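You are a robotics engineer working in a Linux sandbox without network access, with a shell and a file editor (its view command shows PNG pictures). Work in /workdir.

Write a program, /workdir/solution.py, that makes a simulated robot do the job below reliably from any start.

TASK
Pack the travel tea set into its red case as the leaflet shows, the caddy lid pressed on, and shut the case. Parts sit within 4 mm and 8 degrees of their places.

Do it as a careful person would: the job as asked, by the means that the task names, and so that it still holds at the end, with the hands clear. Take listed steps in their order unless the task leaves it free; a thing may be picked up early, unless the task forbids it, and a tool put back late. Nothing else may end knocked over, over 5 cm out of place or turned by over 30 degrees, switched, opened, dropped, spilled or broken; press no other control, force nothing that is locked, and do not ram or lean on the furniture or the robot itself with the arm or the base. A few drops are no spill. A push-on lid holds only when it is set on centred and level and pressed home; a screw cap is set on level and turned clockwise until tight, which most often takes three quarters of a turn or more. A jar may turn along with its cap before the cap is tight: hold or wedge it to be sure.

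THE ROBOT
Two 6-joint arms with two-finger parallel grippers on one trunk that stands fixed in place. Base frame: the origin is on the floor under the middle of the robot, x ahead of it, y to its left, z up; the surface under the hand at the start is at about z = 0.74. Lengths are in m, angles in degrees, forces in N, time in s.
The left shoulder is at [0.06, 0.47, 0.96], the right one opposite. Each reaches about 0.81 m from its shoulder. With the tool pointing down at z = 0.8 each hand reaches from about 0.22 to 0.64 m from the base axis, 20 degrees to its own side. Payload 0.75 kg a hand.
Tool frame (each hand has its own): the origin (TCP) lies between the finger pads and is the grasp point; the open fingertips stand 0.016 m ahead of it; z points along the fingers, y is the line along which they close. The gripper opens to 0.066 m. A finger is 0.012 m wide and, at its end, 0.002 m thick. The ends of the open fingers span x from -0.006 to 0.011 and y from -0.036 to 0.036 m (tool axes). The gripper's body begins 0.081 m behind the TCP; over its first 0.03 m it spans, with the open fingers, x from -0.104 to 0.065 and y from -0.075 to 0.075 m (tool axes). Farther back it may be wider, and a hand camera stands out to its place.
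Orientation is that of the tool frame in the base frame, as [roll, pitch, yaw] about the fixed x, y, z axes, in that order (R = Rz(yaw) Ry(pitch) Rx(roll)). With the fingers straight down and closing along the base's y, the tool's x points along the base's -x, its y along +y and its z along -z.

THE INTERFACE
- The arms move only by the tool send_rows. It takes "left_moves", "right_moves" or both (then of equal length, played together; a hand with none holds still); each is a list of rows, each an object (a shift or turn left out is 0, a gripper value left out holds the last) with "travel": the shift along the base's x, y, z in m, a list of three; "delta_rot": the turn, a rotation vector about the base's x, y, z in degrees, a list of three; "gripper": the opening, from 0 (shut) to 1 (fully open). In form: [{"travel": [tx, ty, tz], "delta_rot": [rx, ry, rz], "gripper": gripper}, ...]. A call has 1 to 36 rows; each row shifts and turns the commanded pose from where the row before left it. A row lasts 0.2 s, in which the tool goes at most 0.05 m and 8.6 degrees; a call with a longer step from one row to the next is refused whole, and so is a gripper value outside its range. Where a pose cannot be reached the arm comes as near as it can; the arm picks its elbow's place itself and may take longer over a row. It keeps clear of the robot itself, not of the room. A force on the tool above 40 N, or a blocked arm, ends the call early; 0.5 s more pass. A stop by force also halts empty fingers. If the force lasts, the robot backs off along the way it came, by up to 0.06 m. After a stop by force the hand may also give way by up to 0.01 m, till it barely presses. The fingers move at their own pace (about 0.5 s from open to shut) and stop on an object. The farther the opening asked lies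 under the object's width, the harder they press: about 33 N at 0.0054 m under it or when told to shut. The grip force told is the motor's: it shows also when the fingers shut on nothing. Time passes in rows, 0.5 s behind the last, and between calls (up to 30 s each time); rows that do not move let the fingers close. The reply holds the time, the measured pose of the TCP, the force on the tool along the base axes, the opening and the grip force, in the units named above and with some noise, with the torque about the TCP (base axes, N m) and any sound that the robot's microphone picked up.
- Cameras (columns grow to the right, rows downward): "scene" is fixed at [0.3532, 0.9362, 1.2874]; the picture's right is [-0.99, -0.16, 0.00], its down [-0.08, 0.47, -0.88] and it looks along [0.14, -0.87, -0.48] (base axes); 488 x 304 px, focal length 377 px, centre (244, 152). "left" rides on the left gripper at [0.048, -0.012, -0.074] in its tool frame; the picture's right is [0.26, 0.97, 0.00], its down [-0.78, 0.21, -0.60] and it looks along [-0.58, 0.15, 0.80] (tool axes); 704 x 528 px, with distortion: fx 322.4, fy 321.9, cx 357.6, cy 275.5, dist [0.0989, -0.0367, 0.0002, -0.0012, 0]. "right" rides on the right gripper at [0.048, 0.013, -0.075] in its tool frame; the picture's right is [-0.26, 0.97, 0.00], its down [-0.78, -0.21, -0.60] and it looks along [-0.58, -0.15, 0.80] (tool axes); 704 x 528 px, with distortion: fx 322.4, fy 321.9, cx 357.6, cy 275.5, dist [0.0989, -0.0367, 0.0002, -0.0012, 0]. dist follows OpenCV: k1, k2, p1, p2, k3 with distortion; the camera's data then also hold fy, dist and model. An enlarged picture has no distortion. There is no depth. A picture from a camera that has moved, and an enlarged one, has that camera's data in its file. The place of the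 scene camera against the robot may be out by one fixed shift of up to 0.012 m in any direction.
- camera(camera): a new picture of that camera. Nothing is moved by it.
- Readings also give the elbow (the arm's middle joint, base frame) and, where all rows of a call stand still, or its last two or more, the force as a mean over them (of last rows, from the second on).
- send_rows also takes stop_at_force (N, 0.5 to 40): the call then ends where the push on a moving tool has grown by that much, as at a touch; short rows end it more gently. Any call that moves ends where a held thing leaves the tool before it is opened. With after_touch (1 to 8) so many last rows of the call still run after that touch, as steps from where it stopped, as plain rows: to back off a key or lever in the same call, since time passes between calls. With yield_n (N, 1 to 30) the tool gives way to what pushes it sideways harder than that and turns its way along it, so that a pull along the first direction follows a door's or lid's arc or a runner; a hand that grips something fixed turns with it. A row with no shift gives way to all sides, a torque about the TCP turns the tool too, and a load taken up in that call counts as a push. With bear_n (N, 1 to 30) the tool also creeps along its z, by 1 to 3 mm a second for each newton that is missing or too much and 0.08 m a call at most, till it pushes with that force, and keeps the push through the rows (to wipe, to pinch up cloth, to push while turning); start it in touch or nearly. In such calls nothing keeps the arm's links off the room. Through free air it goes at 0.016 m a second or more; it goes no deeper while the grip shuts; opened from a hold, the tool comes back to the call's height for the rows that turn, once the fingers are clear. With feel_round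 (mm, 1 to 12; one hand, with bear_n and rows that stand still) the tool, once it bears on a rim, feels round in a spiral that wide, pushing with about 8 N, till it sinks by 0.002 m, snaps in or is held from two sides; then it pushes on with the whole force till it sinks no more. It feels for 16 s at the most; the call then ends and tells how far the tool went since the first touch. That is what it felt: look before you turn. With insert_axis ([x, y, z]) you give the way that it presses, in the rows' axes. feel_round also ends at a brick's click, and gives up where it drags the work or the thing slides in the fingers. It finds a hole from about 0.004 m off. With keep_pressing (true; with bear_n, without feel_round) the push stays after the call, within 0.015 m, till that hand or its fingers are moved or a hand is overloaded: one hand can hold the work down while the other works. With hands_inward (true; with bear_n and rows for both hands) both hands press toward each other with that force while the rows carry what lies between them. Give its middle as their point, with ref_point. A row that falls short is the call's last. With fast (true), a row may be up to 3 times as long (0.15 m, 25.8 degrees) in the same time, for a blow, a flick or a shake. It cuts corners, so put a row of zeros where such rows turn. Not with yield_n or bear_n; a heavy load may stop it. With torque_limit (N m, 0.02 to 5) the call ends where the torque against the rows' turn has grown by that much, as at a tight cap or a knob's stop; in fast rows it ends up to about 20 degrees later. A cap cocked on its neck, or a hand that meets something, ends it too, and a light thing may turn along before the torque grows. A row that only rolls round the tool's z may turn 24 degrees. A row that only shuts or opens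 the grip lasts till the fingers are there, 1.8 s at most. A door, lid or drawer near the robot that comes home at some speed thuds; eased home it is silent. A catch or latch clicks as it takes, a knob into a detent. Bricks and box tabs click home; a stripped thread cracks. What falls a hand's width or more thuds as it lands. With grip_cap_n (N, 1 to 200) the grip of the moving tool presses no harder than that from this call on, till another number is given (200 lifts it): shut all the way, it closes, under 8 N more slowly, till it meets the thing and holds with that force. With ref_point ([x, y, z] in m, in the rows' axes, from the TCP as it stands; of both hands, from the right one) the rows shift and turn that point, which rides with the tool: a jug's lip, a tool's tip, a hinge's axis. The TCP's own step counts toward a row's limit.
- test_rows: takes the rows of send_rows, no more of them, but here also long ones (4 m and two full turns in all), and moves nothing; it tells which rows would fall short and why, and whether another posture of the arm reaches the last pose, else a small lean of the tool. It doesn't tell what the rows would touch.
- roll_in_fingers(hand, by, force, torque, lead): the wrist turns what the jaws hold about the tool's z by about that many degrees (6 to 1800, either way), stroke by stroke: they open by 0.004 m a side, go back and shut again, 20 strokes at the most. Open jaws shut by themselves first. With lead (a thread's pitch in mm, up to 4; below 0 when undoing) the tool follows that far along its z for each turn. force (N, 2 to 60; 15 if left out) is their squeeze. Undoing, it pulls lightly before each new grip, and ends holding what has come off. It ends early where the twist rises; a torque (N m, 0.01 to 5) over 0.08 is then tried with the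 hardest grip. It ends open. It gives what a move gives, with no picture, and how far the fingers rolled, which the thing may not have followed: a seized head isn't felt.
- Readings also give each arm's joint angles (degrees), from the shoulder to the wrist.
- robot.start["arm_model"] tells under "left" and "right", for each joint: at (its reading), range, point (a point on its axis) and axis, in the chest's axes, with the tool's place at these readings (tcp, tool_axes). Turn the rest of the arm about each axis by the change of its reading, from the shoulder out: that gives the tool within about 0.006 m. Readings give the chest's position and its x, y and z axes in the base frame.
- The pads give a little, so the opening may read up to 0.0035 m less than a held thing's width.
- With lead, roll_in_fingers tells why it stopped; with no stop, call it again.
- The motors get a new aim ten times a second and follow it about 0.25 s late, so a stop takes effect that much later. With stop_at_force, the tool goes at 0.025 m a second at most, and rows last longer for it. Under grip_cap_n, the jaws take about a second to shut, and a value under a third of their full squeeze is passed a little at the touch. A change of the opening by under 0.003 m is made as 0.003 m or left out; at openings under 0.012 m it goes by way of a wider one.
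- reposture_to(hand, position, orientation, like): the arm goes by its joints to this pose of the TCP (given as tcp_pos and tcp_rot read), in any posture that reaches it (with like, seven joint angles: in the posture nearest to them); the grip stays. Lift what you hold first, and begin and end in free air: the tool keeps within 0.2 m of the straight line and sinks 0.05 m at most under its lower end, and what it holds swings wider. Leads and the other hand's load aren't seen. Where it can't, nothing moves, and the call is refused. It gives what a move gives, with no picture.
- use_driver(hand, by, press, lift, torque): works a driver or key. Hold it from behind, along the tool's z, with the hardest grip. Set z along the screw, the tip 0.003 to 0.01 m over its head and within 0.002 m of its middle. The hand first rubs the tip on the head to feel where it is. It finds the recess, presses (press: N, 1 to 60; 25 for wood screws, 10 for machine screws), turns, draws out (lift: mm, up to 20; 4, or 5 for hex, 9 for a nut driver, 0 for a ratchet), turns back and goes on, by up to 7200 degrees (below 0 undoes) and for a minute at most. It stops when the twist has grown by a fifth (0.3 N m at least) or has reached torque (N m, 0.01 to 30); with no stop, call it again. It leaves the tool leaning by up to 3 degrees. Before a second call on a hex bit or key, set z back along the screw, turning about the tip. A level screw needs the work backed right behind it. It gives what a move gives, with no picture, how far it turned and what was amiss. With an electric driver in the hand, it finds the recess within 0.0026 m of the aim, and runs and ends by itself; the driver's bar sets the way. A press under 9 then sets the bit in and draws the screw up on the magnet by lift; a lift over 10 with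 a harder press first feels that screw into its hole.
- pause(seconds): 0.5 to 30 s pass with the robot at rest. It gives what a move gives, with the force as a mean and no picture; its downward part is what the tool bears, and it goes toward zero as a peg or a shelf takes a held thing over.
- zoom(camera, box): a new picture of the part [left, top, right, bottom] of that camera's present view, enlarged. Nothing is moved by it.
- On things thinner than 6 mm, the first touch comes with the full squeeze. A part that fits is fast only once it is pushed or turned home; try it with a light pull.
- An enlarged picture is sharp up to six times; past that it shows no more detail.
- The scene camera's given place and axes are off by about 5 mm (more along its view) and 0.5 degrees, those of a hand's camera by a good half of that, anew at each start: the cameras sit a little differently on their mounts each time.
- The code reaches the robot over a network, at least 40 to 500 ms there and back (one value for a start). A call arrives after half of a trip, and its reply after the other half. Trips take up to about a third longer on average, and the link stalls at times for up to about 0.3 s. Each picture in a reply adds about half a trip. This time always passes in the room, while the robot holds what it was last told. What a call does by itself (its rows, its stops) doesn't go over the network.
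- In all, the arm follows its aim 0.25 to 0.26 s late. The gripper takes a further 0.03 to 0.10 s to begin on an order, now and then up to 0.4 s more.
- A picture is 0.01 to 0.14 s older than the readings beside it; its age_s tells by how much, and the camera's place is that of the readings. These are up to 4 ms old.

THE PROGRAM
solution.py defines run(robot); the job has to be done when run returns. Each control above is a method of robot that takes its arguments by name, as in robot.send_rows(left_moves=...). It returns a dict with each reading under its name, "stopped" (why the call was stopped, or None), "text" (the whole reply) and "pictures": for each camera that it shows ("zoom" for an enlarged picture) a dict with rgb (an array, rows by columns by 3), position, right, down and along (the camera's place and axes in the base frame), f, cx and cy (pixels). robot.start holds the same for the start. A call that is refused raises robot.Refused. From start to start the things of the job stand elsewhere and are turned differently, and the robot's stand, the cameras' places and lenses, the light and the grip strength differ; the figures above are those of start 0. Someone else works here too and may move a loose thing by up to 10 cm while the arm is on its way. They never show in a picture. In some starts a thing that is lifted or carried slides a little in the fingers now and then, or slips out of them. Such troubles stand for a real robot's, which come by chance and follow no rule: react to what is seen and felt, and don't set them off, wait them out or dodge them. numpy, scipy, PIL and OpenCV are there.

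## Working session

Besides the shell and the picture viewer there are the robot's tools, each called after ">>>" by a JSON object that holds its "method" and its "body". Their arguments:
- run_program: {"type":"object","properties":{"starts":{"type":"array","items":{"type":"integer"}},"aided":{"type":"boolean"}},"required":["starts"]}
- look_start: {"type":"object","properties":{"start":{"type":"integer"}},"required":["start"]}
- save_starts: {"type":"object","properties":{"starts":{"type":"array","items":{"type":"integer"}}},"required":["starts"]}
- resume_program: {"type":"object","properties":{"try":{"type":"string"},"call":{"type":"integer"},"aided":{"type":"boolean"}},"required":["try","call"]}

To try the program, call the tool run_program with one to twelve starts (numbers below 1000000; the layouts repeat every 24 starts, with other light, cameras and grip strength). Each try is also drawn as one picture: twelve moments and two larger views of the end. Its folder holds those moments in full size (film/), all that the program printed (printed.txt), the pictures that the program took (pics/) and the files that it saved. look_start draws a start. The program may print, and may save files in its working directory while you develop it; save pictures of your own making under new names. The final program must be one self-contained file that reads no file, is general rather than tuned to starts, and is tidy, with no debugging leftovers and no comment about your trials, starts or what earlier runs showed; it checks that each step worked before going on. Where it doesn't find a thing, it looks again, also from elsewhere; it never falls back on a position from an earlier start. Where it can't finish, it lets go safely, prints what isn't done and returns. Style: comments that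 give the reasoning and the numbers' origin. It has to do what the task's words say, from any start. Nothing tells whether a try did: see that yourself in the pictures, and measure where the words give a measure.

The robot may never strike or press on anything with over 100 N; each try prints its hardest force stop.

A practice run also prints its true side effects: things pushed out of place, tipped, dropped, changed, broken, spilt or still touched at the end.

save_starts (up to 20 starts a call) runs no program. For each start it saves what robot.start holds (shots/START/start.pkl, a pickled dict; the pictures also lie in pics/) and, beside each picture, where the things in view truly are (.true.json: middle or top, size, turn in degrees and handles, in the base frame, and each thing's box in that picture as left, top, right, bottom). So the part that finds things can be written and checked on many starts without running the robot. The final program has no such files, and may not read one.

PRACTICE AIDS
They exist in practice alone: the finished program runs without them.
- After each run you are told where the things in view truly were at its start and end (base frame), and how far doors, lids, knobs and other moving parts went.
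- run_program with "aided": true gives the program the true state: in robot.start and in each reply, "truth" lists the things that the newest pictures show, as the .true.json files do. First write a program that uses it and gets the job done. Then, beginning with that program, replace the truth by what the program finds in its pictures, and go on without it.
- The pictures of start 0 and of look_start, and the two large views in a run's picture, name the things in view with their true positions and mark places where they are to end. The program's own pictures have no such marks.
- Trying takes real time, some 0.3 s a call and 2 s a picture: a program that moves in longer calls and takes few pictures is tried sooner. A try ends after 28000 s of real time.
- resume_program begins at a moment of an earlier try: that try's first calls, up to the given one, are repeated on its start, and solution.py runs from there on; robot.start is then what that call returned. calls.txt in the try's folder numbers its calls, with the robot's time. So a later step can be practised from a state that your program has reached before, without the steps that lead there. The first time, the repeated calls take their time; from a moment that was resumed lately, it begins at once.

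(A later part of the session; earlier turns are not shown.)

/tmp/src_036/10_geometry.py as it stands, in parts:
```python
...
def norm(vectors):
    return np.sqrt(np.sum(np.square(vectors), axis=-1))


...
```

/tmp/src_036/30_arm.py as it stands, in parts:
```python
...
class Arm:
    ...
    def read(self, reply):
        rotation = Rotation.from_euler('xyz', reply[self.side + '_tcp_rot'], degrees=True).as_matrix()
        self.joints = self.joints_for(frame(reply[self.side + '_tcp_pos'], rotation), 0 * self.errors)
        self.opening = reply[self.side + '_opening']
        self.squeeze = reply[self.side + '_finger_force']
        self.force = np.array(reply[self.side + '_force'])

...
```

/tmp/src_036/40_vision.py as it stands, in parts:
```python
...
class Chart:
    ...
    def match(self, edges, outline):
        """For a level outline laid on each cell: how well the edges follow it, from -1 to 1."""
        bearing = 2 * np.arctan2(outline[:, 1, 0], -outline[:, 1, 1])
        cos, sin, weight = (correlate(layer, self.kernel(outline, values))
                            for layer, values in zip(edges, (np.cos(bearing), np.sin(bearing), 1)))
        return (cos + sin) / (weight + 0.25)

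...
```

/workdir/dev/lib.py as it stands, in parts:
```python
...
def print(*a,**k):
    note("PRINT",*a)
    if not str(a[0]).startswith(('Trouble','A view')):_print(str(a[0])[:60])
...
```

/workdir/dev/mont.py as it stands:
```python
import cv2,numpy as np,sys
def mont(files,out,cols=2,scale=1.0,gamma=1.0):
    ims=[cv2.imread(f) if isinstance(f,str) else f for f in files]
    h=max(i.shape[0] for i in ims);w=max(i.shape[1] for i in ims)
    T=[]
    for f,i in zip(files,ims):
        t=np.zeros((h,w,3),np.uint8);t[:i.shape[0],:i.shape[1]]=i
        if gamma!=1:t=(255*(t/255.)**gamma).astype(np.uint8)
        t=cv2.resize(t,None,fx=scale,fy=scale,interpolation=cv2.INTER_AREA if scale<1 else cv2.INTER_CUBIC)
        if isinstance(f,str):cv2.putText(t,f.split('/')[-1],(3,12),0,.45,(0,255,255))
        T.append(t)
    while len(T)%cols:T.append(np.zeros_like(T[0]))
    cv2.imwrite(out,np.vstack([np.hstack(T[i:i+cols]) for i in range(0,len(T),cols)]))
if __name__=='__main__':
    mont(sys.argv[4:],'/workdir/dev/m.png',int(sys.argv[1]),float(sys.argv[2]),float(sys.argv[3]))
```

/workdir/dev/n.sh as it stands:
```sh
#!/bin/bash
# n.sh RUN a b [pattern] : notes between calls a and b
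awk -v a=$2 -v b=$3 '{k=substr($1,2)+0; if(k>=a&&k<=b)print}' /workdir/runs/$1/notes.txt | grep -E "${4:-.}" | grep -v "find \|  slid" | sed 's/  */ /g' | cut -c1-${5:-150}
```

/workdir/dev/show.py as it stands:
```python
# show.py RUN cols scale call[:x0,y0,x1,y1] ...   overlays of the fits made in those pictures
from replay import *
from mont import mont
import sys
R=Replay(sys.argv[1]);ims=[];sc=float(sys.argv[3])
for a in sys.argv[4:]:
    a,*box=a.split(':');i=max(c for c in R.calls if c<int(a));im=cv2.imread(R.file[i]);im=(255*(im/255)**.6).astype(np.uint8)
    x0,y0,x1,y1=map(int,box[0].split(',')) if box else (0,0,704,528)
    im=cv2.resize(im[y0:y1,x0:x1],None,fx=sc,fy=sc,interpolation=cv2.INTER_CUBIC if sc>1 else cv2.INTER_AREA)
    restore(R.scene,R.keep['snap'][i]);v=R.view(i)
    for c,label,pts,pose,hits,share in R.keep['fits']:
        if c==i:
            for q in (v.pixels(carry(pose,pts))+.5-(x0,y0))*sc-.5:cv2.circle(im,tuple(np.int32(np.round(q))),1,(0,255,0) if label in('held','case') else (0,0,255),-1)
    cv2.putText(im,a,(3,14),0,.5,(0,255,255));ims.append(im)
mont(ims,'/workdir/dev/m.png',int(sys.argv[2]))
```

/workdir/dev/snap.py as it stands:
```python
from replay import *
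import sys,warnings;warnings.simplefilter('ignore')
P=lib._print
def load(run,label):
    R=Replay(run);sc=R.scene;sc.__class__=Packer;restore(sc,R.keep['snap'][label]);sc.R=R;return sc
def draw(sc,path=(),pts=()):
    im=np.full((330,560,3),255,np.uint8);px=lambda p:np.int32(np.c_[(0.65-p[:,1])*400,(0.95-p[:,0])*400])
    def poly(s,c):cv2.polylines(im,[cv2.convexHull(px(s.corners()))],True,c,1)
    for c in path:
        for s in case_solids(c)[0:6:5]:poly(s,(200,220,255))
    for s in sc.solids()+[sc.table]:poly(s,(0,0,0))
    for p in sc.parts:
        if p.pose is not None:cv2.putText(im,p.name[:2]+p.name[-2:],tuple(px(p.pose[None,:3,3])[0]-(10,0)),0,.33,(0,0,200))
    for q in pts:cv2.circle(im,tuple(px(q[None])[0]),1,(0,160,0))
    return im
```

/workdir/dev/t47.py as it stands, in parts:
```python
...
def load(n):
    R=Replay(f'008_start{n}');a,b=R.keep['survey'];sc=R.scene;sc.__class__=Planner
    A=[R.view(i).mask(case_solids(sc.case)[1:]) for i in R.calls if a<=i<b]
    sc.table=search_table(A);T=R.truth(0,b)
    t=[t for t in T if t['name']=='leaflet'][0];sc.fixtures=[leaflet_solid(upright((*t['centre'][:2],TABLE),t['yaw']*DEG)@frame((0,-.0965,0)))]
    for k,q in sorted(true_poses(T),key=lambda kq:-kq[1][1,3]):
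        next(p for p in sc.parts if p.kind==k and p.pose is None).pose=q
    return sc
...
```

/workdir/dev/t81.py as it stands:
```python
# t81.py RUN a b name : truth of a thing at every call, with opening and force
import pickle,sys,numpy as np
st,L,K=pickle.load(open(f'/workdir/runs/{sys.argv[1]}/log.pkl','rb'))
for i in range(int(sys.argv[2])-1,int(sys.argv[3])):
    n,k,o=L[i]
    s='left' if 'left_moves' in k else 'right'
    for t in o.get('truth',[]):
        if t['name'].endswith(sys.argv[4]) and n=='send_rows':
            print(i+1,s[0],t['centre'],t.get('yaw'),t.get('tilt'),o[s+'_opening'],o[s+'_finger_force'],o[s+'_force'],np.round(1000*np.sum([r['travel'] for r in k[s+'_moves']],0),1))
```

View /workdir/runs/037_start65/film.png

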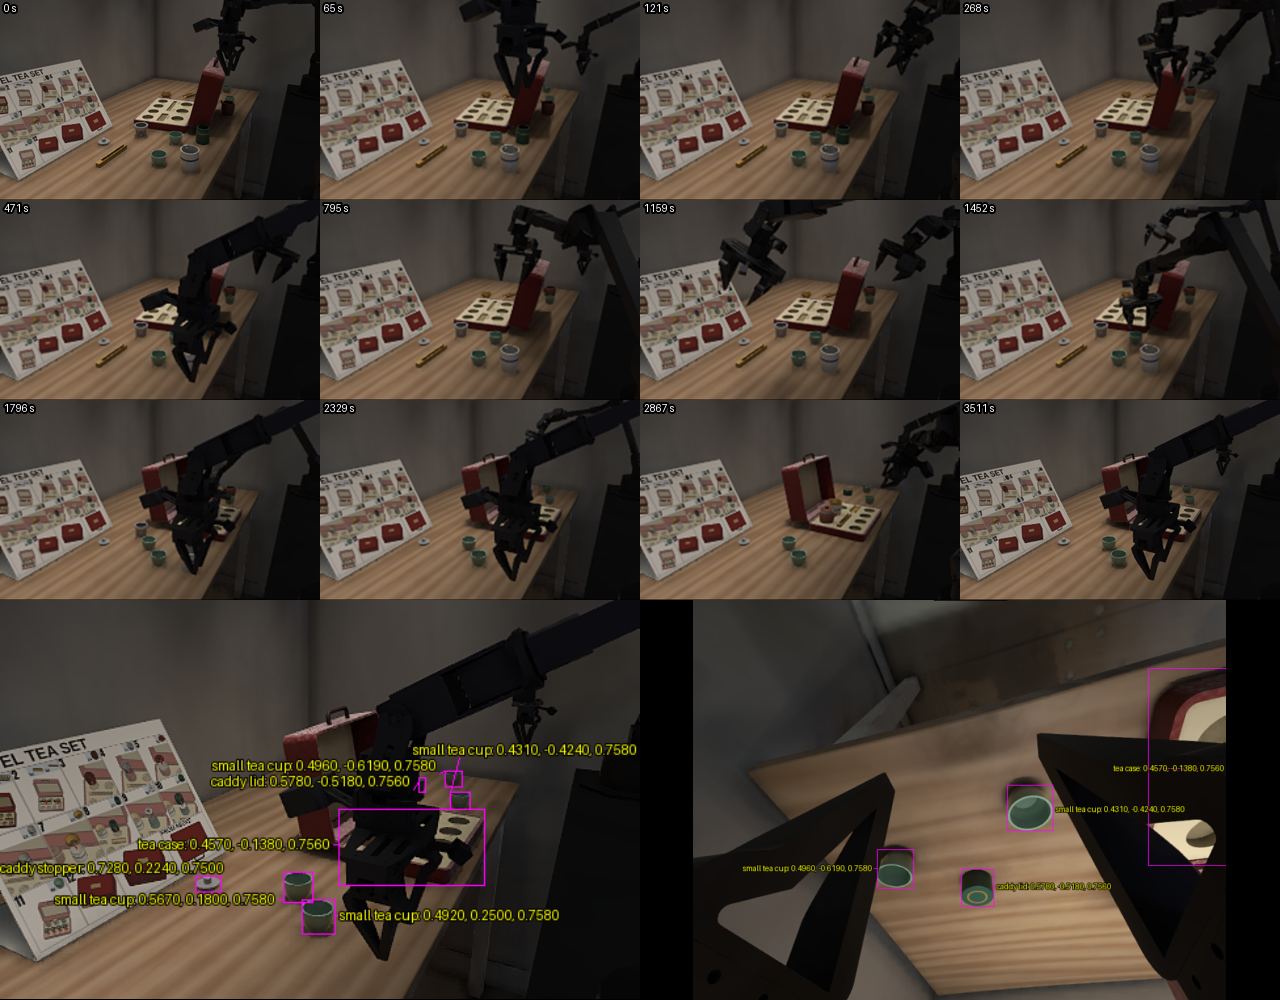

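```bash
cd /workdir/dev; python3 - <<'E'
import pickle,numpy as np
for run,cs in (('037_start65',(129,772)),('037_start71',(344,368)),('035_start54',(747,))):
  st,L,K=pickle.load(open(f'/workdir/runs/{run}/log.pkl','rb'))
  for c in cs:
    n,k,o=L[c-1];s='left' if 'left_moves' in k else 'right'
    p0=next(np.array(x[2][s+'_tcp_pos']) for x in L[:c-1][::-1] if s+'_tcp_pos' in x[2])
    T=np.array([r['travel'] for r in k[s+'_moves']]);R=np.array([r['delta_rot'] for r in k[s+'_moves']])
    print(run,c,o['stopped'][:20],'from',p0,'ends',o[s+'_tcp_pos'])
    print('  ',' '.join('%d,%d,%d/%d'%(*(p*1e3),np.linalg.norm(r)) for p,r in zip(p0+np.cumsum(T,0),R)))
    print('  ',[(t['name'],t['centre'],t.get('tilt')) for t in o['truth'] if np.linalg.norm(np.subtract(t['centre'],o[s+'_tcp_pos'])[:2])<.13 and 'case' not in t['name']])
E
grep -n "def low_way" -B32 -A110 ../src/60_scene.py
```

```text
037_start65 129 stopped in row 12 (l from [0.4176 0.0516 0.8077] ends [0.4502, 0.1523, 0.8339]
   423,60,812/3 423,73,814/3 421,88,818/3 418,104,819/3 417,117,819/3 420,124,818/3 429,126,822/3 434,130,822/3 440,135,824/3 444,141,831/3 450,147,838/3 455,152,841/3 459,159,829/3 464,164,826/3 469,169,819/3 475,175,812/3 480,181,809/3 487,184,810/3 500,182,810/3 512,181,811/3 520,184,811/3 524,190,811/3 532,194,809/3 542,195,804/3 552,197,802/3 564,196,803/3 564,196,803/0 564,196,803/0 563,195,809/0
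   [('porcelain jug', [0.402, 0.228, 0.774], 0), ('small tea caddy', [0.336, 0.11, 0.765], 90), ('small tea cup', [0.492, 0.25, 0.758], 0), ('small tea cup', [0.501, 0.101, 0.758], 0)]
037_start65 772 stopped in row 9 (ri from [ 0.4504 -0.529   0.8079] ends [0.4899, -0.4742, 0.8267]
   454,-525,821/1 458,-520,824/2 461,-513,814/3 467,-505,814/2 472,-498,814/2 478,-490,814/2 483,-482,815/2 487,-474,817/2 495,-465,836/3 499,-457,844/2 501,-449,835/3 506,-440,835/2 510,-431,833/2 506,-421,827/3 506,-409,841/3 503,-398,844/3 496,-385,841/3 490,-374,836/3 486,-364,822/3 493,-354,826/2 495,-344,828/2 499,-333,848/3 501,-323,855/2 500,-314,846/3 502,-304,846/2 503,-294,846/2 504,-283,846/2 505,-273,847/2 506,-262,847/2 506,-252,847/2 506,-241,847/2 506,-230,847/2 506,-219,847/2 505,-208,847/2 504,-197,847/2 503,-186,847/2
   [('clay teapot', [0.479, -0.486, 0.769], 0), ('small tea cup', [0.431, -0.424, 0.758], 0), ('caddy lid', [0.578, -0.518, 0.756], 0)]
037_start71 344 stopped in row 6 (le from [0.4512 0.5025 0.8241] ends [0.4863, 0.4483, 0.8359]
   460,492,837/2 463,483,831/2 469,474,831/2 475,464,831/2 481,455,831/2 486,445,831/2 491,434,831/2 496,424,831/2 501,413,831/2 505,402,831/2 509,391,831/2 513,380,832/2 516,368,832/2 519,357,832/2 522,345,832/2 525,333,832/2 527,320,832/2 529,308,832/2 531,295,832/2 532,283,832/2 533,270,832/2 534,257,832/2 531,243,835/2 519,230,853/3 504,216,860/3 489,203,865/3 474,191,869/3 458,180,871/3 442,170,871/3 426,160,870/3 413,150,870/3 408,138,862/2 404,126,861/2 400,114,862/2 400,101,862/2 405,86,862/1
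   [('porcelain jug', [0.556, 0.486, 0.765], 84), ('caddy stopper', [0.41, 0.38, 0.75], 0)]
037_start71 368 stopped in row 5 (le from [0.5626 0.503  0.783 ] ends [0.5648, 0.5024, 0.8071]
   566,502,799/1 566,502,806/0 565,502,813/0 565,502,813/0 565,502,813/0 562,502,804/1
   [('porcelain jug', [0.557, 0.491, 0.764], 85), ('small tea cup', [0.621, 0.434, 0.758], 0)]
035_start54 747 stopped in row 7 (ri from [ 0.49   -0.2301  0.8113] ends [0.5177, -0.1265, 0.8533]
   496,-217,816/0 507,-208,827/0 511,-196,837/0 509,-178,845/1 511,-154,848/1 515,-131,848/1 518,-115,848/0 520,-101,846/0 522,-88,840/0 522,-88,840/0 522,-88,840/0 523,-88,848/0
   [('porcelain jug', [0.515, 0.002, 0.787], 0), ('brass strainer', [0.52, 0.003, 0.818], 0), ('small tea caddy', [0.522, -0.254, 0.765], 90), ('bamboo scoop', [0.465, -0.097, 0.771], 0)]
65-            yield
66-        finally:
67-            self.case, self.lid_angle, self.fixtures, poses = before
68-            for part, pose in zip(self.parts, poses):
69-                part.pose = pose
70-
71-    def loose_parts(self):
72-        return [part for part in self.parts if part.pose is not None and not part.packed
73-                and all(part is not arm.held for arm in self.arms)]
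74-
75-    # -- paths
76-
77-    @staticmethod
78-    def polar(arm, tool):
79-        """A tool pose as heading, range and height from the shoulder, swing off plumb, and roll."""
80-        x, y, _ = tool[:3, 3] - arm.shoulder
81-        heading = np.arctan2(y, x)
82-        rotation = turn('z', -heading) @ tool[:3, :3] @ DOWN
83-        return np.r_[heading, np.hypot(x, y), tool[2, 3], Rotation.from_matrix(rotation).as_euler('YXZ')]
84-
85-    @staticmethod
86-    def tools_at(arm, polars):
87-        heading, reach, z, pitch, lean, roll = polars.T
88-        place = np.c_[arm.shoulder[0] + reach * np.cos(heading), arm.shoulder[1] + reach * np.sin(heading), z]
89-        return frame(place, turn('z', heading) @ turn('y', pitch) @ turn('x', lean) @ turn('z', roll) @ DOWN)
90-
91-    def sweep(self, arm, stations):
92-        """Tool poses through polar stations. Such a way stays in reach and never overwinds the wrist."""
93-        legs = [np.linspace(a, b, 2 * int(norm((b - a) / POLAR_STEP) / 2) + 3)[1:]
94-                for a, b in zip(stations, stations[1:]) if np.any(a != b)]
95-        return self.tools_at(arm, np.concatenate(legs))
96-
97:    def low_way(self, arm, start, goal, lacks):
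98-        """Stations for carrying: round other things rather than over them, as crockery breaks in a long fall.
99-
100-        It is the cheapest way through a lattice about the direct one. lacks tells how much room tool poses lack.
101-        """
102-        way, low = (goal - start) / POLAR_STEP, min(start[2], goal[2])
103-        aside = np.r_[-way[1], way[0], 0, 0, 0, 0] / (norm(way[:2]) + 1e-9)
104-        nodes = grid(np.linspace(0, 1, int(norm(way) / 0.7) + 2), span(7, 0.7),
105-                     np.arange(low, max(start[2], goal[2], low + 0.08) + 0.02, 0.01))
106-        stations = start + nodes[:, :2] @ [way, aside] * POLAR_STEP
107-        stations[:, 2] = nodes[:, 2]
108-        stations = np.r_[[start, goal], stations]
109-        tools = self.tools_at(arm, stations)
110-        brink = np.maximum(self.table.distance(tools[:, :3, 3]) + 0.08, 0)      # from there a part may roll off
111-        # Being 3 cm higher doubles the cost of a step. The 3 mm to spare are for the corners that steps cut.
112-        costs = 1 + ((stations[:, 2] - low + 2 * brink) / 0.03) ** 2 + np.clip(lacks(tools) / MM + 3, 0, 100) ** 2
113-        tree = cKDTree(stations / POLAR_STEP)
114-        steps = tree.sparse_distance_matrix(tree, 1.3, output_type='coo_matrix')
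115-        onward, chosen = dijkstra(steps.multiply(costs), indices=1, return_predecessors=True)[1], [0]
116-        while onward[chosen[-1]] > 1:
117-            chosen.append(onward[chosen[-1]])
118-        stations = stations[chosen + [1]]
119-        return [start, *(stations[:-2] + 2 * stations[1:-1] + stations[2:]) / 4, goal]
120-
121-    @staticmethod
122-    def detours(start, goal):
123-        """Lists of stations from start to goal, the low and short ones first."""
124-        yield [start, goal]
125-        for z in np.arange(max(start[2], goal[2]), SKY + 0.12, 0.02):
126-            above = [np.r_[end[:2], z, end[3:]] for end in (start, goal)]
127-            yield [start, *above, goal]
128-            for reach in (0.5, 0.42, 0.34):
129-                if reach < max(start[1], goal[1]):
130-                    drawn_in = [np.r_[end[0], min(reach, end[1]), end[2:]] for end in above]
131-                    lifted = [np.r_[end[:2], min(z, end[2] + 0.08), end[3:]] for end in (start, goal)]
132-                    yield [start, lifted[0], *drawn_in, lifted[1], goal]
133-
134-    def explore(self, start, goal, is_clear):
135-        """Stations from start to goal, or None: clear ways branch out at random from both, till two can be joined."""
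136-        def nearest(ways, station):
137-            return ways[np.argmin(norm(([way[-1] for way in ways] - station) / POLAR_STEP))]
138-
139-        trees = [[start]], [[goal]]
140-        low = np.minimum(start, goal) - POLAR_STEP * (10, 10, 0, 8, 4, 12)
141-        high = np.maximum(start, goal) + POLAR_STEP * (10, 3, 15, 8, 4, 12)
142-        for k in range(3000):
143-            target = self.random.uniform(low, high)
144-            way = nearest(trees[k % 2], target)
145-            way = way + [way[-1] + (target - way[-1]) * 3 / norm((target - way[-1]) / POLAR_STEP)]
146-            if is_clear(way[-2:]):
147-                trees[k % 2].append(way)
148-                rest = nearest(trees[1 - k % 2], way[-1])
149-                if is_clear([way[-1], rest[-1]]):
150-                    stations = rest + way[::-1] if k % 2 else way + rest[::-1]
151-                    for i in range(len(stations) - 2, 0, -1):       # needless corners are cut
152-                        if is_clear(stations[i - 1:i + 2:2]):
153-                            del stations[i]
154-                    note('explored', k, len(stations))  #DEV
155-                    return stations
156-        return None
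157-
158-    def route(self, arm, tool, opening):
159-        """The lowest way to a tool pose that keeps clear of everything."""
160-        solids = self.solids(without=[arm.held]) + [TABLE_TOP]
161-        ends = np.array([arm.tool, tool])
162-        at_ends = arm.clearance(ends, solids, opening, loaded=True)
163-        least_leeway = min(0.0, *arm.leeway(ends)) - 0.3 * DEG
164-
165-        def lacks(tools):
166-            """The moving arm strays by about 1 cm; less room than 18 mm will do only where an end has less."""
167-            from_ends = norm(tools[:, None, :3, 3] - ends[:, :3, 3])
168-            wanted = np.minimum(18 * MM, (at_ends - MM + 0.1 * from_ends).min(1))
169-            wanted[arm.leeway(tools) < least_leeway] = np.inf
170-            return wanted - arm.clearance(tools, solids, opening, loaded=True)
171-
172-        def lack(stations):
173-            tools = self.sweep(arm, stations)
174-            flips = np.abs(np.diff(arm.joints_for(tools), axis=0)).max() > 1
175-            return np.inf if flips else lacks(tools).max()
176-
177-        start, goal = (self.polar(arm, end) for end in ends)
178-        if arm.held:
179-            stations = self.low_way(arm, start, goal, lacks)
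180-            note('low way', len(stations), lack(stations) / MM)  #DEV
181-            if lack(stations) < 3 * MM:
182-                return self.sweep(arm, stations)[1::2]
183-        best = (8 * MM, None)
184-        for stations in self.detours(start, goal):
185-            best = min(best, (lack(stations), stations), key=lambda way: way[0])
186-            if best[0] <= 0:
187-                break
188-        else:
189-            stations = self.explore(start, goal, lambda way: lack(way) < best[0] / 2) or best[1]
190-        if stations is None:
191-            raise Trouble(f'the {arm.side} arm has no clear way')
192-        return self.sweep(arm, stations)[1::2]
193-
194-    def travel(self, arm, tool, opening=None):
195-        """Moves a hand through free air, the other arm first out of its way."""
196-        for other in self.arms:
197-            if other is not arm and self.in_the_way(other, arm, tool):
198-                self.park(other)
199-        self.busy = arm
200-        arm.follow(self.route(arm, tool, max(arm.opening, opening or 0)), opening, 0.6 if arm.held else 1.0)
201-        arm.reckon()
202-
203-    @staticmethod
204-    def in_the_way(other, arm, tool):
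205-        """Hands are 0.12 m in radius; the idle one keeps twice that and more to its own side."""
206-        furthest = max(other.outward * tool[1, 3], other.outward * arm.tool[1, 3])
207-        return other.outward * other.tool[1, 3] < min(furthest + 0.32, 0.45)
```

```bash
cd /workdir/dev; awk '{k=substr($1,2)+0; if(k>=199&&k<=216)print}' ../runs/037_start63/notes.txt | sed 's/  */ /g' | cut -c1-130 | grep -v " low"; echo; awk '{k=substr($1,2)+0; if(k>=125&&k<=150)print}' ../runs/037_start69/notes.txt | sed 's/  */ /g' | cut -c1-130| grep -v " low"; echo; ./n.sh 037_start66 925 960 . 130 | grep -v " low"
```

```text
[204] see held 123/137 [1.2,-0.2,-1.4,-0.1,5.8,-0.2] 
[204] see case 66/71 [-0.1,0.1,-0.2,-0.,-0.,-0.] 
[204] leeway 4.15 
[205] STOPPED stopped in row 6 (left hand): the force on the tool passed its limit at 40 N (the readings are from after the stop);
[205] PRINT Trouble: the left arm: stopped in row 6 (left hand): the force on the tool passed its limit at 40 N (the readings are 
[208] see case 226/228 [-0.1,0.5,0.4,-0.,0.,-0.] 
[211] see held 131/138 [-0.3,0.4,1.1,-0.7,0.4,0.3] 

[131] aside [1.84,0.03,-0.58] 
[136] see teapot 114/136 [-0.4,-1.3,0.1,0.,-0.,0.5] 
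[136] stroke right [40.,57.7,-9.] 0.00 8 of 8 
[136] explored 16 5 
[138] see case 8/79 [4.8,-1.3,0.1,0.,0.,1.2] 
[138] PRINT Trouble: the case is not where it was 
[141] STOPPED stopped in row 3 (right hand): the force on the tool passed its limit at 40 N (the readings are from after the stop)
[141] PRINT A view is left out: the right arm: stopped in row 3 (right hand): the force on the tool passed its limit at 40 N (the 
[141] explored 1 4 
[144] see case 313/313 [-15.5,-21.3,0.2,-0.,0.,1.7] 
[144] ===== place_case' t 357.10 
[144] case to [0.38,-0.14] -90.00 -5.57 
[144] stroke right [40.,57.7,-9.] 0.00 11 of 11 
[145] explored 7 3 
[147] see case 73/78 [0.,-0.8,-0.5,-0.,-0.,0.2] 

[925] see tongs 346/484 [-0.4,0.7,0.,-0.,-0.,-0.7] 
[925] inspected tongs 0.20 True 
[925] see scoop 152/199 [1.1,-2.,-0.,0.,-0.,180.] 
[925] inspected scoop 0.57 True 
[925] inspected teapot 0.14 True 
[925] inspected basket 0.19 True 
[925] see teapot lid 191/315 [-0.2,-0.7,-0.,0.,0.,59.7] 
[925] inspected teapot lid 0.19 True 
[925] inspected jug 0.20 True 
[925] see strainer 302/347 [0.2,-0.3,-0.,-0.,0.,130.9] 
[925] inspected strainer 0.10 True 
[925] inspected caddy 0.18 True 
[925] inspected stopper 0.27 True 
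[925] see caddy lid 338/365 [-0.3,-0.3,0.1,-0.,-0.,167.9] 
[925] inspected caddy lid 0.11 True 
[925] see cup 1 166/240 [1.1,1.2,-0.,-0.,-0.,90.4] 
[925] inspected cup 1 0.40 True 
[925] see cup 2 210/288 [0.5,-0.2,-0.,-0.,-0.,69.6] 
[925] inspected cup 2 0.14 True 
[925] see cup 3 185/239 [0.7,-0.1,-0.,-0.,-0.,101.5] 
[925] inspected cup 3 0.18 True 
[925] see cup 4 264/288 [0.1,-0.2,-0.,-0.,-0.,120.] 
[925] inspected cup 4 0.05 True 
[925] ===== shut t 1221.80 
[925] lid right 0.94 [102.,-75.,-30.,180.,78.,-45.,-30.,180.,54.,-35.,-30.,180.,30.,-5.,-30.,180.,6.,20.,-30.,180.] 
[929] settle 2 [-0.86,0.28,1.33] 
[931] lid 96.00 [1.82,-2.25,-1.49] [-13.4,-12.8,-4.1] 9.70 
[932] lid 90.00 [3.91,-2.65,-1.04] [6.,3.9,1.8] 9.70 
[933] lid 84.00 [4.09,-2.77,-0.38] [-1.6,-1.9,0.5] 9.70 
[934] lid 78.00 [5.28,-3.02,0.37] [5.4,5.7,2.4] 9.70 
[935] PRINT Trouble: the right arm: fell short 
[941] lid at 76.00 
[941] ===== shut' t 1257.40 
[941] lid right 0.27 [76.,-25.,-30.,0.,58.12,-10.,-30.,0.,40.24,5.,-30.,0.,22.35,10.,-30.,0.,4.47,25.,-30.,0.] 
[946] lid 71.53 [2.82,-1.27,0.41] [6.,5.2,2.8] 9.70 
[947] lid 67.06 [4.04,-1.35,0.98] [11.1,13.6,7.2] 9.70 
[948] lid 62.59 [2.98,-1.24,0.75] [-4.2,-3.5,0.] 9.70 
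[949] lid 58.12 [4.27,-1.46,1.54] [4.,5.3,1.5] 9.70 
[950] lid 53.65 [4.9,-1.45,2.23] [3.,3.4,2.5] 9.70 
[951] lid 49.18 [5.85,-1.02,2.7] [3.,6.3,1.5] 9.70 
[952] lid 44.71 [3.56,-0.84,1.1] [-0.7,-0.5,0.1] 9.70 
[953] lid 40.24 [3.94,-0.77,1.49] [3.3,4.9,0.6] 9.70 
[954] lid 35.76 [3.73,-1.19,2.68] [-2.,-5.,0.] 9.70 
[955] lid 31.29 [1.04,1.23,-0.96] [-0.7,-4.4,-0.1] 9.70 
[956] lid 26.82 [1.26,1.38,-1.5] [0.4,-2.3,0.2] 9.70 
[957] lid 22.35 [1.3,1.46,-1.53] [0.5,-1.2,0.8] 9.70 
[958] lid 17.88 [1.69,1.71,-1.74] [0.1,3.8,0.5] 9.70 
[959] lid 13.41 [2.28,1.41,0.07] [-0.4,-3.6,0.6] 9.70 
[960] lid 8.94 [1.29,0.71,-2.62] [0.1,-1.6,-0.2] 9.70 
```

```bash
cd /workdir/dev; ./n.sh 037_start63 150 204 "plan|held|leeway" 120; python3 - <<'E'
import pickle,numpy as np
for run,cs in (('037_start63',range(201,207)),('037_start69',range(134,144)),('037_start66',(934,935))):
  st,L,K=pickle.load(open(f'/workdir/runs/{run}/log.pkl','rb'))
  for c in cs:
    n,k,o=L[c-1]
    if n!='send_rows':continue
    s='left' if 'left_moves' in k else 'right'
    print(c,s[0],len(k[s+'_moves']),o[s+'_tcp_pos'],o[s+'_tcp_rot'],o[s+'_force'],o[s+'_joint angles'],[t['centre'][:2] for t in o['truth'] if t['name']=='tea case'])
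    if 'out of reach' in o['text']:print([l for l in o['text'].splitlines() if 'reach' in l])
E
python3 show.py 037_start63 2 0.7 204; cp m.png m1.png;  python3 show.py 037_start69 2 0.7 138; python3 -c "
import cv2,numpy as np
a,b=cv2.imread('m1.png'),cv2.imread('m.png');cv2.imwrite('m.png',np.hstack([a[:,:493],b[:,:493]]))"
```

```text
[155] plan tongs left cost=2.31 direct=2.31 grip=[180.,-0.,0.] via=None
[169] see held 123/140 [0.2,-0.2,1.1,0.6,-0.5,0.3] 
[173] see held 121/140 [-0.,-0.3,-1.7,-0.6,1.,-0.3] 
[173] leeway 9.91 
[182] see held 118/140 [0.,-0.,0.,0.2,-0.,0.] 
[182] leeway 9.80 
[204] see held 123/137 [1.2,-0.2,-1.4,-0.1,5.8,-0.2] 
[204] leeway 4.15 
201 l 1 [0.3871, -0.02, 0.7893] [-176.8, 1.4, -100.7] [8.9, -14.8, 11.4] [57.4, 61.3, 0.0, 40.8, -3.3, 76.7, 137.3] [[0.389, -0.04]]
202 l 1 [0.3872, -0.0201, 0.7892] [-176.6, 1.2, -100.8] [8.4, -12.8, 14.3] [57.4, 61.0, 0.0, 41.5, -3.3, 76.0, 137.3] [[0.389, -0.04]]
203 l 5 [0.3866, -0.0156, 0.8071] [-177.9, 2.7, -100.7] [-9.4, 15.2, -1.8] [57.2, 60.7, 0.0, 38.5, -3.4, 81.3, 137.0] [[0.389, -0.04]]
205 l 6 [0.3905, -0.0173, 0.8142] [-176.8, 7.4, -100.8] [-8.7, 13.7, 0.7] [58.4, 67.2, 0.0, 24.6, -7.4, 91.4, 137.3] [[0.389, -0.04]]
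206 l 1 [0.3903, -0.0172, 0.8139] [-176.8, 7.4, -100.8] [-6.6, 11.8, -2.0] [58.4, 67.1, 0.0, 24.8, -7.3, 91.3, 137.3] [[0.389, -0.04]]
134 r 7 [0.4533, -0.4116, 0.8239] [-179.5, 10.4, -172.7] [4.6, 0.5, -1.5] [8.8, 17.3, 0.0, 116.7, -1.3, 35.6, 2.5] [[0.379, -0.059]]
135 r 6 [0.4412, -0.411, 0.8415] [-179.9, 10.1, -172.9] [5.7, 1.1, -0.7] [9.0, 13.3, 0.0, 118.4, -0.8, 38.2, 2.5] [[0.379, -0.059]]
137 r 21 [0.4408, -0.0849, 0.8192] [178.7, 2.2, -173.9] [-2.5, -3.1, -1.1] [45.5, 45.1, 0.0, 66.7, -0.4, 65.8, 39.4] [[0.34, -0.051]]
139 r 1 [0.4408, -0.0848, 0.8194] [178.7, 2.2, -173.9] [-2.5, -1.1, -1.3] [45.5, 45.0, 0.0, 66.7, -0.4, 65.8, 39.4] [[0.34, -0.051]]
140 r 8 [0.4373, -0.0865, 0.8568] [179.3, 1.1, -173.7] [11.3, 11.5, -7.4] [45.5, 42.3, 0.0, 64.2, -0.1, 72.2, 39.3] [[0.343, -0.051]]
141 r 10 [0.4206, -0.0855, 0.8558] [178.7, 0.1, -173.1] [-5.5, -7.4, -2.6] [46.5, 40.3, 0.0, 68.2, 1.0, 70.6, 39.2] [[0.345, -0.05]]
142 r 19 [0.314, -0.4627, 0.9279] [179.9, 3.0, -178.1] [6.5, 0.4, -1.6] [1.5, -15.5, 0.0, 132.8, 0.2, 59.8, -0.4] [[0.356, -0.043]]
143 l 22 [0.2758, -0.0363, 0.9915] [179.4, -28.4, 9.3] [-2.8, 10.2, -4.9] [76.9, 38.6, 0.0, 49.5, -28.4, 89.1, -94.3] [[0.356, -0.045]]
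934 r 5 [0.5689, -0.0073, 1.0251] [120.1, -16.3, 105.0] [5.4, 5.7, 2.4] [48.2, 36.8, 0.0, 61.5, -44.8, 30.4, 161.2] [[0.475, 0.019]]
935 r 10 [0.5613, -0.0064, 1.0247] [114.9, -13.8, 106.1] [7.8, 10.3, -0.4] [49.8, 35.5, 0.0, 66.7, -61.3, 28.5, 175.1] [[0.475, 0.019]]
['right hand out of reach, approached as far as the arm can: row 4 (row 4: joint 6 at its end (1 is at the shoulder); short by 0.003 m and 2.0 degrees)']
```

View /workdir/dev/m.png

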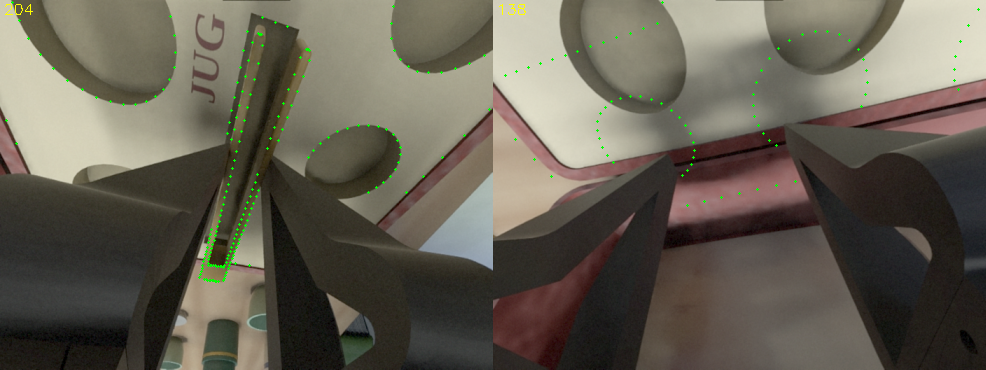

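```bash
cd /workdir/dev; cat t86.py | head -30; python3 t86.py 2>&1 | tail -32 | cut -c1-150
```

```text
# slips: part, height, outcome
from snap import *
for f in sorted(glob.glob('/workdir/runs/0[2-9]*_start*')):
    try:N=open(f+'/notes.txt').read()
    except OSError:continue
    if 'held thing left' not in N:continue
    st,L,K=pickle.load(open(f+'/log.pkl','rb'))
    for c,(n,k,o) in enumerate(L):
        if o.get('stopped') and 'held thing left' in o['stopped']:
            name=[m for m in re.finditer(r'\[(\d+)\] plan (.*?) (left|right)',N) if int(m[1])<=c][-1];side=name[3];kind=name[2].rstrip(' 1234')
            T=[(j,t) for j in range(c,min(c+40,len(L))) for t in L[j][2].get('truth',[]) if KIND.get(t['name'])==kind]
            p0=next(L[j][2][side+'_tcp_pos'] for j in range(c-1,0,-1) if side+'_tcp_pos' in L[j][2])
            T=[x for x in T if norm(np.subtract(x[1]['centre'],o[side+'_tcp_pos'])[:2])<.15]
            P(f[14:],c,kind,o['stopped'][11:17],len(k[side+'_moves']),np.round(p0,3),np.round(o[side+'_tcp_pos'],3),*[(j,t['centre'],t.get('tilt',0)) for j,t in T[1:2]])
022_start3 204 scoop row 1  1 [ 0.635 -0.359  0.764] [ 0.636 -0.36   0.763] (205, [0.637, -0.343, 0.751], 57)
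025_start16 310 strainer row 24 33 [ 0.374 -0.439  0.793] [ 0.372 -0.14   0.874] (311, [0.35, -0.164, 0.782], 0)
025_start17 218 cup row 4  5 [0.527 0.05  0.779] [0.521 0.05  0.783]
026_start37 507 strainer row 6  6 [ 0.604 -0.213  0.769] [ 0.603 -0.213  0.79 ] (508, [0.605, -0.211, 0.752], 0)
030_start35 118 tongs row 6  36 [0.596 0.404 0.786] [0.568 0.408 0.859] (119, [0.598, 0.451, 0.748], 180)
030_start35 413 jug row 6  32 [0.33  0.267 0.83 ] [0.326 0.268 0.916] (414, [0.382, 0.191, 0.765], 85)
030_start36 221 teapot row 5  34 [ 0.324 -0.37   0.816] [ 0.341 -0.35   0.866] (222, [0.386, -0.358, 0.765], 80)
030_start41 213 cup row 3  7 [ 0.461 -0.007  0.776] [ 0.449 -0.01   0.778]
031_start42 291 jug row 6  6 [0.35  0.363 0.786] [0.35  0.363 0.807] (292, [0.354, 0.368, 0.764], 85)
033_start52 388 strainer row 1  1 [ 0.467 -0.054  0.839] [ 0.467 -0.054  0.837] (389, [0.466, -0.057, 0.843], 41)
033_start53 274 teapot row 5  36 [ 0.493 -0.399  0.813] [ 0.488 -0.36   0.863] (275, [0.487, -0.399, 0.769], 0)
033_start54 454 jug row 6  36 [0.328 0.299 0.826] [0.327 0.299 0.916]
033_start56 447 jug row 5  6 [0.336 0.066 0.809] [0.337 0.066 0.829] (448, [0.333, 0.061, 0.774], 0)
033_start57 90 tongs row 18 18 [0.417 0.122 0.856] [0.42  0.023 0.814] (91, [0.422, -0.003, 0.774], 3)
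033_start57 267 teapot lid row 5  6 [ 0.356 -0.583  0.773] [ 0.355 -0.584  0.794] (268, [0.349, -0.593, 0.752], 0)
035_start54 746 caddy row 7  12 [ 0.49  -0.23   0.811] [ 0.518 -0.126  0.853] (747, [0.522, -0.254, 0.765], 90)
037_start65 128 caddy row 12 29 [0.418 0.052 0.808] [0.45  0.152 0.834] (130, [0.433, 0.179, 0.025], 90)
037_start65 771 teapot row 9  36 [ 0.45  -0.529  0.808] [ 0.49  -0.474  0.827] (772, [0.479, -0.486, 0.769], 0)
037_start71 343 jug row 6  36 [0.451 0.502 0.824] [0.486 0.448 0.836] (344, [0.547, 0.496, 0.766], 85)
037_start71 367 jug row 5  6 [0.563 0.503 0.783] [0.565 0.502 0.807] (368, [0.557, 0.491, 0.764], 85)
```

```bash
cd /workdir; cat > dev/att.sh <<'E'
for r in "$@"; do for d in /workdir/runs/${r}_start*; do awk -v d=$(basename $d) '/=====/{cur=$4" "$5; if($3!="pack")cur=""} /\] plan /{t[cur]++} /leeway/{h[cur]++} END{printf "%s:", d; for(k in h) if(k!="" && h[k]>1) printf " %s t%d a%d;", k, t[k], h[k]; print ""}' $d/notes.txt; done; done | sed 's/ t t/ t/g' | cut -c1-200
E
chmod +x dev/att.sh; dev/att.sh 035 036 037; dev/n.sh 037_start66 100 229 . 190 | grep -A60 "plan tongs" | head -48; cd dev; python3 t81.py 037_start66 100 229 tongs | awk 'NR%6==0' | cut -c1-60 | head -22
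```

```text
035_start48:
035_start54: strainer t1 a3; jug t1 a4; caddy t1 a10;
036_start60: teapot t1 a2;
036_start78: stopper t1 a2;
037_start61:
037_start62: jug t1 a2; cup 2 t1 a2; basket t1 a2;
037_start63: jug t1 a4; teapot t2 a3; stopper t1 a2; tongs t1 a3;
037_start64:
037_start65:
037_start66: tongs t1 a5;
037_start67:
037_start68: teapot lid t1 a2;
037_start69: caddy lid t1 a2; basket t1 a2;
037_start70: scoop t1 a2; caddy lid t1 a3; tongs t1 a2;
037_start71: stopper t1 a3;
037_start72:
105 l [0.48, 0.055, 0.791] -97.0 4 0.0149 29.1 [8.4, -7.3, -
112 l [0.481, 0.055, 0.782] -97.0 5 0.0149 28.7 [7.3, -6.3, 
118 l [0.48, 0.056, 0.777] -97.0 5 0.0149 29.1 [6.9, -4.8, 3
124 l [0.479, 0.061, 0.772] -97.0 1 0.0149 29.6 [15.7, -16.5
131 l [0.479, 0.057, 0.789] -97.0 4 0.0149 28.8 [14.7, -12.6
137 l [0.48, 0.059, 0.786] -97.0 4 0.0149 29.3 [4.4, -3.4, 0
143 l [0.481, 0.058, 0.782] -97.0 5 0.0149 29.2 [3.3, -1.6, 
149 l [0.479, 0.064, 0.773] -97.0 2 0.0149 29.4 [17.2, -15.0
155 l [0.479, 0.069, 0.774] -97.0 1 0.0149 29.1 [-8.5, 5.1, 
162 l [0.482, 0.065, 0.791] -97.0 4 0.0149 29.5 [3.3, -3.0, 
168 l [0.481, 0.065, 0.783] -97.0 4 0.0149 29.2 [3.8, -3.2, 
174 l [0.479, 0.07, 0.776] -98.0 4 0.0149 28.5 [14.8, -12.4,
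180 l [0.48, 0.075, 0.776] -98.0 4 0.0149 29.6 [-0.9, -1.4, 
187 l [0.482, 0.07, 0.789] -98.0 4 0.0149 29.3 [11.7, -9.2, 
193 l [0.482, 0.071, 0.785] -98.0 4 0.0149 29.2 [7.3, -5.5, 
199 l [0.482, 0.07, 0.781] -98.0 5 0.0149 29.5 [2.4, -1.1, 3
205 l [0.48, 0.074, 0.776] -98.0 4 0.0149 29.3 [14.5, -12.7,
211 l [0.481, 0.08, 0.776] -99.0 3 0.0149 29.5 [-11.4, 5.8, 
218 l [0.555, 0.342, 0.758] -10.0 0 0.0149 29.2 [-6.4, 0.8, 
224 l [0.555, 0.342, 0.748] -10.0 0 0.0149 29.7 [6.3, -1.9, 
```

```bash
cd /workdir; dev/n.sh 037_start66 85 184 . 190 | grep -A60 "plan tongs" | grep -v "see [ts]" | head -30; cd dev; python3 t81.py 037_start66 118 130 tongs | cut -c1-100;  python3 t81.py 037_start66 100 212 "tea case" | awk 'NR%12==0' | cut -c1-40
```

```text
118 l [0.48, 0.056, 0.777] -97.0 5 0.0149 29.1 [6.9, -4.8, 3.0] [0.3 2.  0.5]
119 l [0.479, 0.056, 0.776] -97.0 4 0.0149 29.1 [12.0, -10.2, 1.9] [0.7 1.9 1. ]
120 l [0.479, 0.056, 0.775] -97.0 3 0.0149 29.0 [17.6, -16.7, 0.9] [0.7 1.9 1. ]
121 l [0.479, 0.057, 0.775] -97.0 3 0.0149 29.8 [17.5, -16.4, -0.1] [0.8 1.9 1. ]
122 l [0.48, 0.06, 0.773] -97.0 2 0.0149 29.4 [17.3, -16.7, -2.0] [1.  1.9 1. ]
123 l [0.479, 0.061, 0.772] -97.0 1 0.0149 29.2 [9.7, -10.6, -3.3] [1.  1.9 1. ]
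124 l [0.479, 0.061, 0.772] -97.0 1 0.0149 29.6 [15.7, -16.5, -2.7] [1.2 1.5 1. ]
125 l [0.479, 0.062, 0.772] -97.0 1 0.0149 29.6 [10.4, -12.0, -3.7] [1.2 1.2 1. ]
126 l [0.479, 0.063, 0.772] -97.0 1 0.0149 29.3 [-4.8, 1.4, -3.4] [ 1.  -0.8 -2.2]
127 l [0.482, 0.063, 0.775] -97.0 1 0.0149 29.4 [-13.8, 9.5, 0.1] [ 1.  -1.  -2.1]
128 l [0.482, 0.063, 0.775] -97.0 1 0.0149 29.6 [-8.5, 5.1, 3.7] [-0.5 -1.  -3. ]
129 l [0.481, 0.057, 0.788] -97.0 0 0.0149 29.2 [3.2, -2.5, -1.3] [ -4.4 -12.9  21.6]
112 l [0.478, 0.0, 0.756] -97.0 0 0.0149
124 l [0.477, 0.001, 0.756] -97.0 0 0.01
137 l [0.478, 0.004, 0.756] -97.0 0 0.01
149 l [0.477, 0.004, 0.756] -97.0 0 0.01
162 l [0.478, 0.01, 0.756] -98.0 0 0.014
174 l [0.477, 0.011, 0.756] -98.0 0 0.01
187 l [0.478, 0.016, 0.756] -98.0 0 0.01
199 l [0.478, 0.016, 0.756] -98.0 0 0.01
211 l [0.476, 0.021, 0.756] -99.0 0 0.01
```

```bash
cd /workdir; cat > dev/t102.py <<'E'
# the creep that ended each missed attempt: offset and force
import pickle,glob,numpy as np,sys,re
for f in [f for r in sys.argv[1:] for f in sorted(glob.glob(f'/workdir/runs/{r}_start*'))]:
    st,L,K=pickle.load(open(f+'/log.pkl','rb'));N=open(f+'/notes.txt').read().splitlines();part=None;lows=[];prev=False
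    for l in N:
        m=re.match(r'\[(\d+)\] plan (.*?) (left|right)',l)
        if m:part,side=m[2],m[3];prev=False
        if ' low ' in l:lows.append(l)
        if 'leeway' in l:
            if prev and lows:
                c=int(lows[-1][1:].split(']')[0]);F=[L[j][2].get(side+'_force') for j in (c-4,c-1)]
                print(f[14:17]+'_'+f[23:],c,part,'creep',len(lows),*lows[-1].split()[-5::2],*[np.round(x).astype(int) for x in F if x],'lee',l.split()[-1])
            prev=True;lows=[]
E
python3 dev/t102.py 035 036 037 | grep -v "035_54.*caddy"
```

```text
035_54 397 jug creep 2 -1.6,-0.6,5.6 0.2,-0.7,5.8 1.3,-1.5,5.2 [-7  7  0] [ 3 -3  2] lee 13.75
035_54 409 jug creep 2 -0.6,0.6,2.1 0.0,-0.0,2.5 1.2,-1.3,3.0 [ 1 -2  0] [ 1 -1  2] lee 13.76
035_54 418 jug creep 2 -0.5,0.7,5.7 -0.3,0.5,6.2 1.0,-0.8,7.8 [-1  1 -1] [-10  11   2] lee 13.78
035_54 476 strainer creep 2 -0.4,-0.3,1.4 0.5,0.5,2.1 1.1,1.1,2.3 [-8 -7  0] [4 4 3] lee 15.00
035_54 491 strainer creep 3 4 -0.6,0.1,10.9 0.9,1.6,10.9 [10 11  0] [4 5 2] lee 15.02
036_60 224 teapot creep 2 -0.5,-0.3,4.5 0.1,0.1,4.6 1.1,1.5,4.9 [ 0 -1 -1] [7 9 0] lee 14.14
036_78 486 stopper creep 2 -1.4,-0.2,4.1 -1.3,-0.6,4.5 0.7,-0.3,5.0 [ 3 -4  0] [-10  14   3] lee 10.16
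037_62 460 basket creep 3 4 -1.4,-0.6,32.3 0.6,-1.8,32.8 [ 12 -11   0] [ 1 -2  3] lee 18.33
037_62 557 jug creep 2 -0.7,0.3,4.7 0.0,-0.7,5.9 0.7,-2.1,6.6 [-3  3  0] [ 2 -4  2] lee 12.87
037_62 874 cup 2 creep 2 -0.8,1.1,1.7 -0.5,0.7,2.0 1.0,-1.1,2.1 [-2  3  1] [-5  7  3] lee 16.72
037_63 180 tongs creep 2 -0.6,-0.1,4.8 -0.3,-0.1,4.7 0.9,-1.2,4.9 [ 5 -8 -1] [-2  1  1] lee 9.80
037_63 202 tongs creep 4 0.5,-1.1,4.7 0.6,-1.1,4.7 0.9,-1.3,4.5 [ 12 -20   6] [  8 -13  14] lee 4.15
037_63 398 teapot creep 3 4 0.3,-0.3,11.6 1.8,1.4,12.1 [ 6  9 -1] [1 1 3] lee 12.51
037_63 412 teapot creep 2 0.2,-0.6,3.5 0.4,-0.6,3.5 1.2,0.3,3.5 [2 4 0] [ -6 -10   2] lee 12.54
037_63 561 jug creep 3 4 -1.3,0.4,13.5 0.5,-1.8,15.3 [  8 -12  -3] [-7 10  1] lee 12.89
037_63 570 jug creep 2 4 -1.0,0.7,2.0 0.9,-1.8,5.5 [  9 -15  -2] [ 0 -2  0] lee 12.71
037_63 579 jug creep 2 -1.7,0.6,2.4 -1.5,0.6,2.6 1.4,-1.0,6.2 [ 3 -5 -3] [-12  18  -1] lee 12.79
037_63 719 stopper creep 2 -0.5,0.5,2.1 -0.7,0.5,2.8 -0.2,-0.7,4.0 [-1  0 -1] [-9 14  3] lee 11.54
037_66 104 tongs creep 2 -0.6,0.4,4.6 0.1,0.1,4.5 1.4,-1.1,4.1 [-15  12   3] [-5  5  5] lee 9.91
037_66 128 tongs creep 4 4 -1.7,2.1,2.3 1.0,2.3,4.8 [ 10 -12  -4] [-8  5  4] lee 12.88
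037_66 157 tongs creep 4 -2.9,1.5,0.5 -1.7,3.1,2.1 1.2,1.9,4.2 [-4  1 -4] [-15  10   3] lee 14.86
037_66 182 tongs creep 4 4 -1.4,2.1,3.0 1.5,1.9,4.2 [ 7 -8 -5] [-14  10   3] lee 15.30
037_68 306 teapot lid creep 2 -0.2,-0.2,3.4 0.5,-0.2,3.6 1.4,0.9,3.4 [4 6 0] [5 6 2] lee 19.75
037_69 374 basket creep 2 0.8,0.3,4.8 0.8,0.7,4.1 0.1,-0.1,3.9 [ 3 -7  1] [-2  2  4] lee 18.06
037_69 732 caddy lid creep 2 1.6,0.2,4.0 0.9,0.4,3.2 0.4,0.2,2.8 [ 8  5 10] [ 7  4 13] lee 38.94
037_70 101 tongs creep 2 -0.1,0.9,5.4 -0.2,-0.2,5.4 0.5,-0.9,5.5 [0 0 1] [-2  3  4] lee 10.95
037_70 173 scoop creep 4 4 -3.2,-2.1,4.5 -0.2,-2.3,4.4 [ 3  6 -4] [-10  -7   4] lee 27.96
037_70 590 caddy lid creep 2 1.0,0.7,5.4 0.9,0.7,5.4 0.8,0.7,5.3 [13 10  5] [11 10  8] lee 25.54
037_70 606 caddy lid creep 2 1.2,0.6,4.4 1.3,0.7,4.2 1.0,0.5,4.0 [14 10  6] [12 11  9] lee 29.37
037_71 605 stopper creep 2 -0.3,0.4,1.4 -0.1,0.2,1.5 0.3,-0.2,1.7 [0 1 2] [-8 10  5] lee 10.16
037_71 617 stopper creep 2 -0.6,0.2,5.0 0.4,0.7,5.4 2.0,-1.0,7.1 [-4  3 -1] [0 0 3] lee 10.10
```

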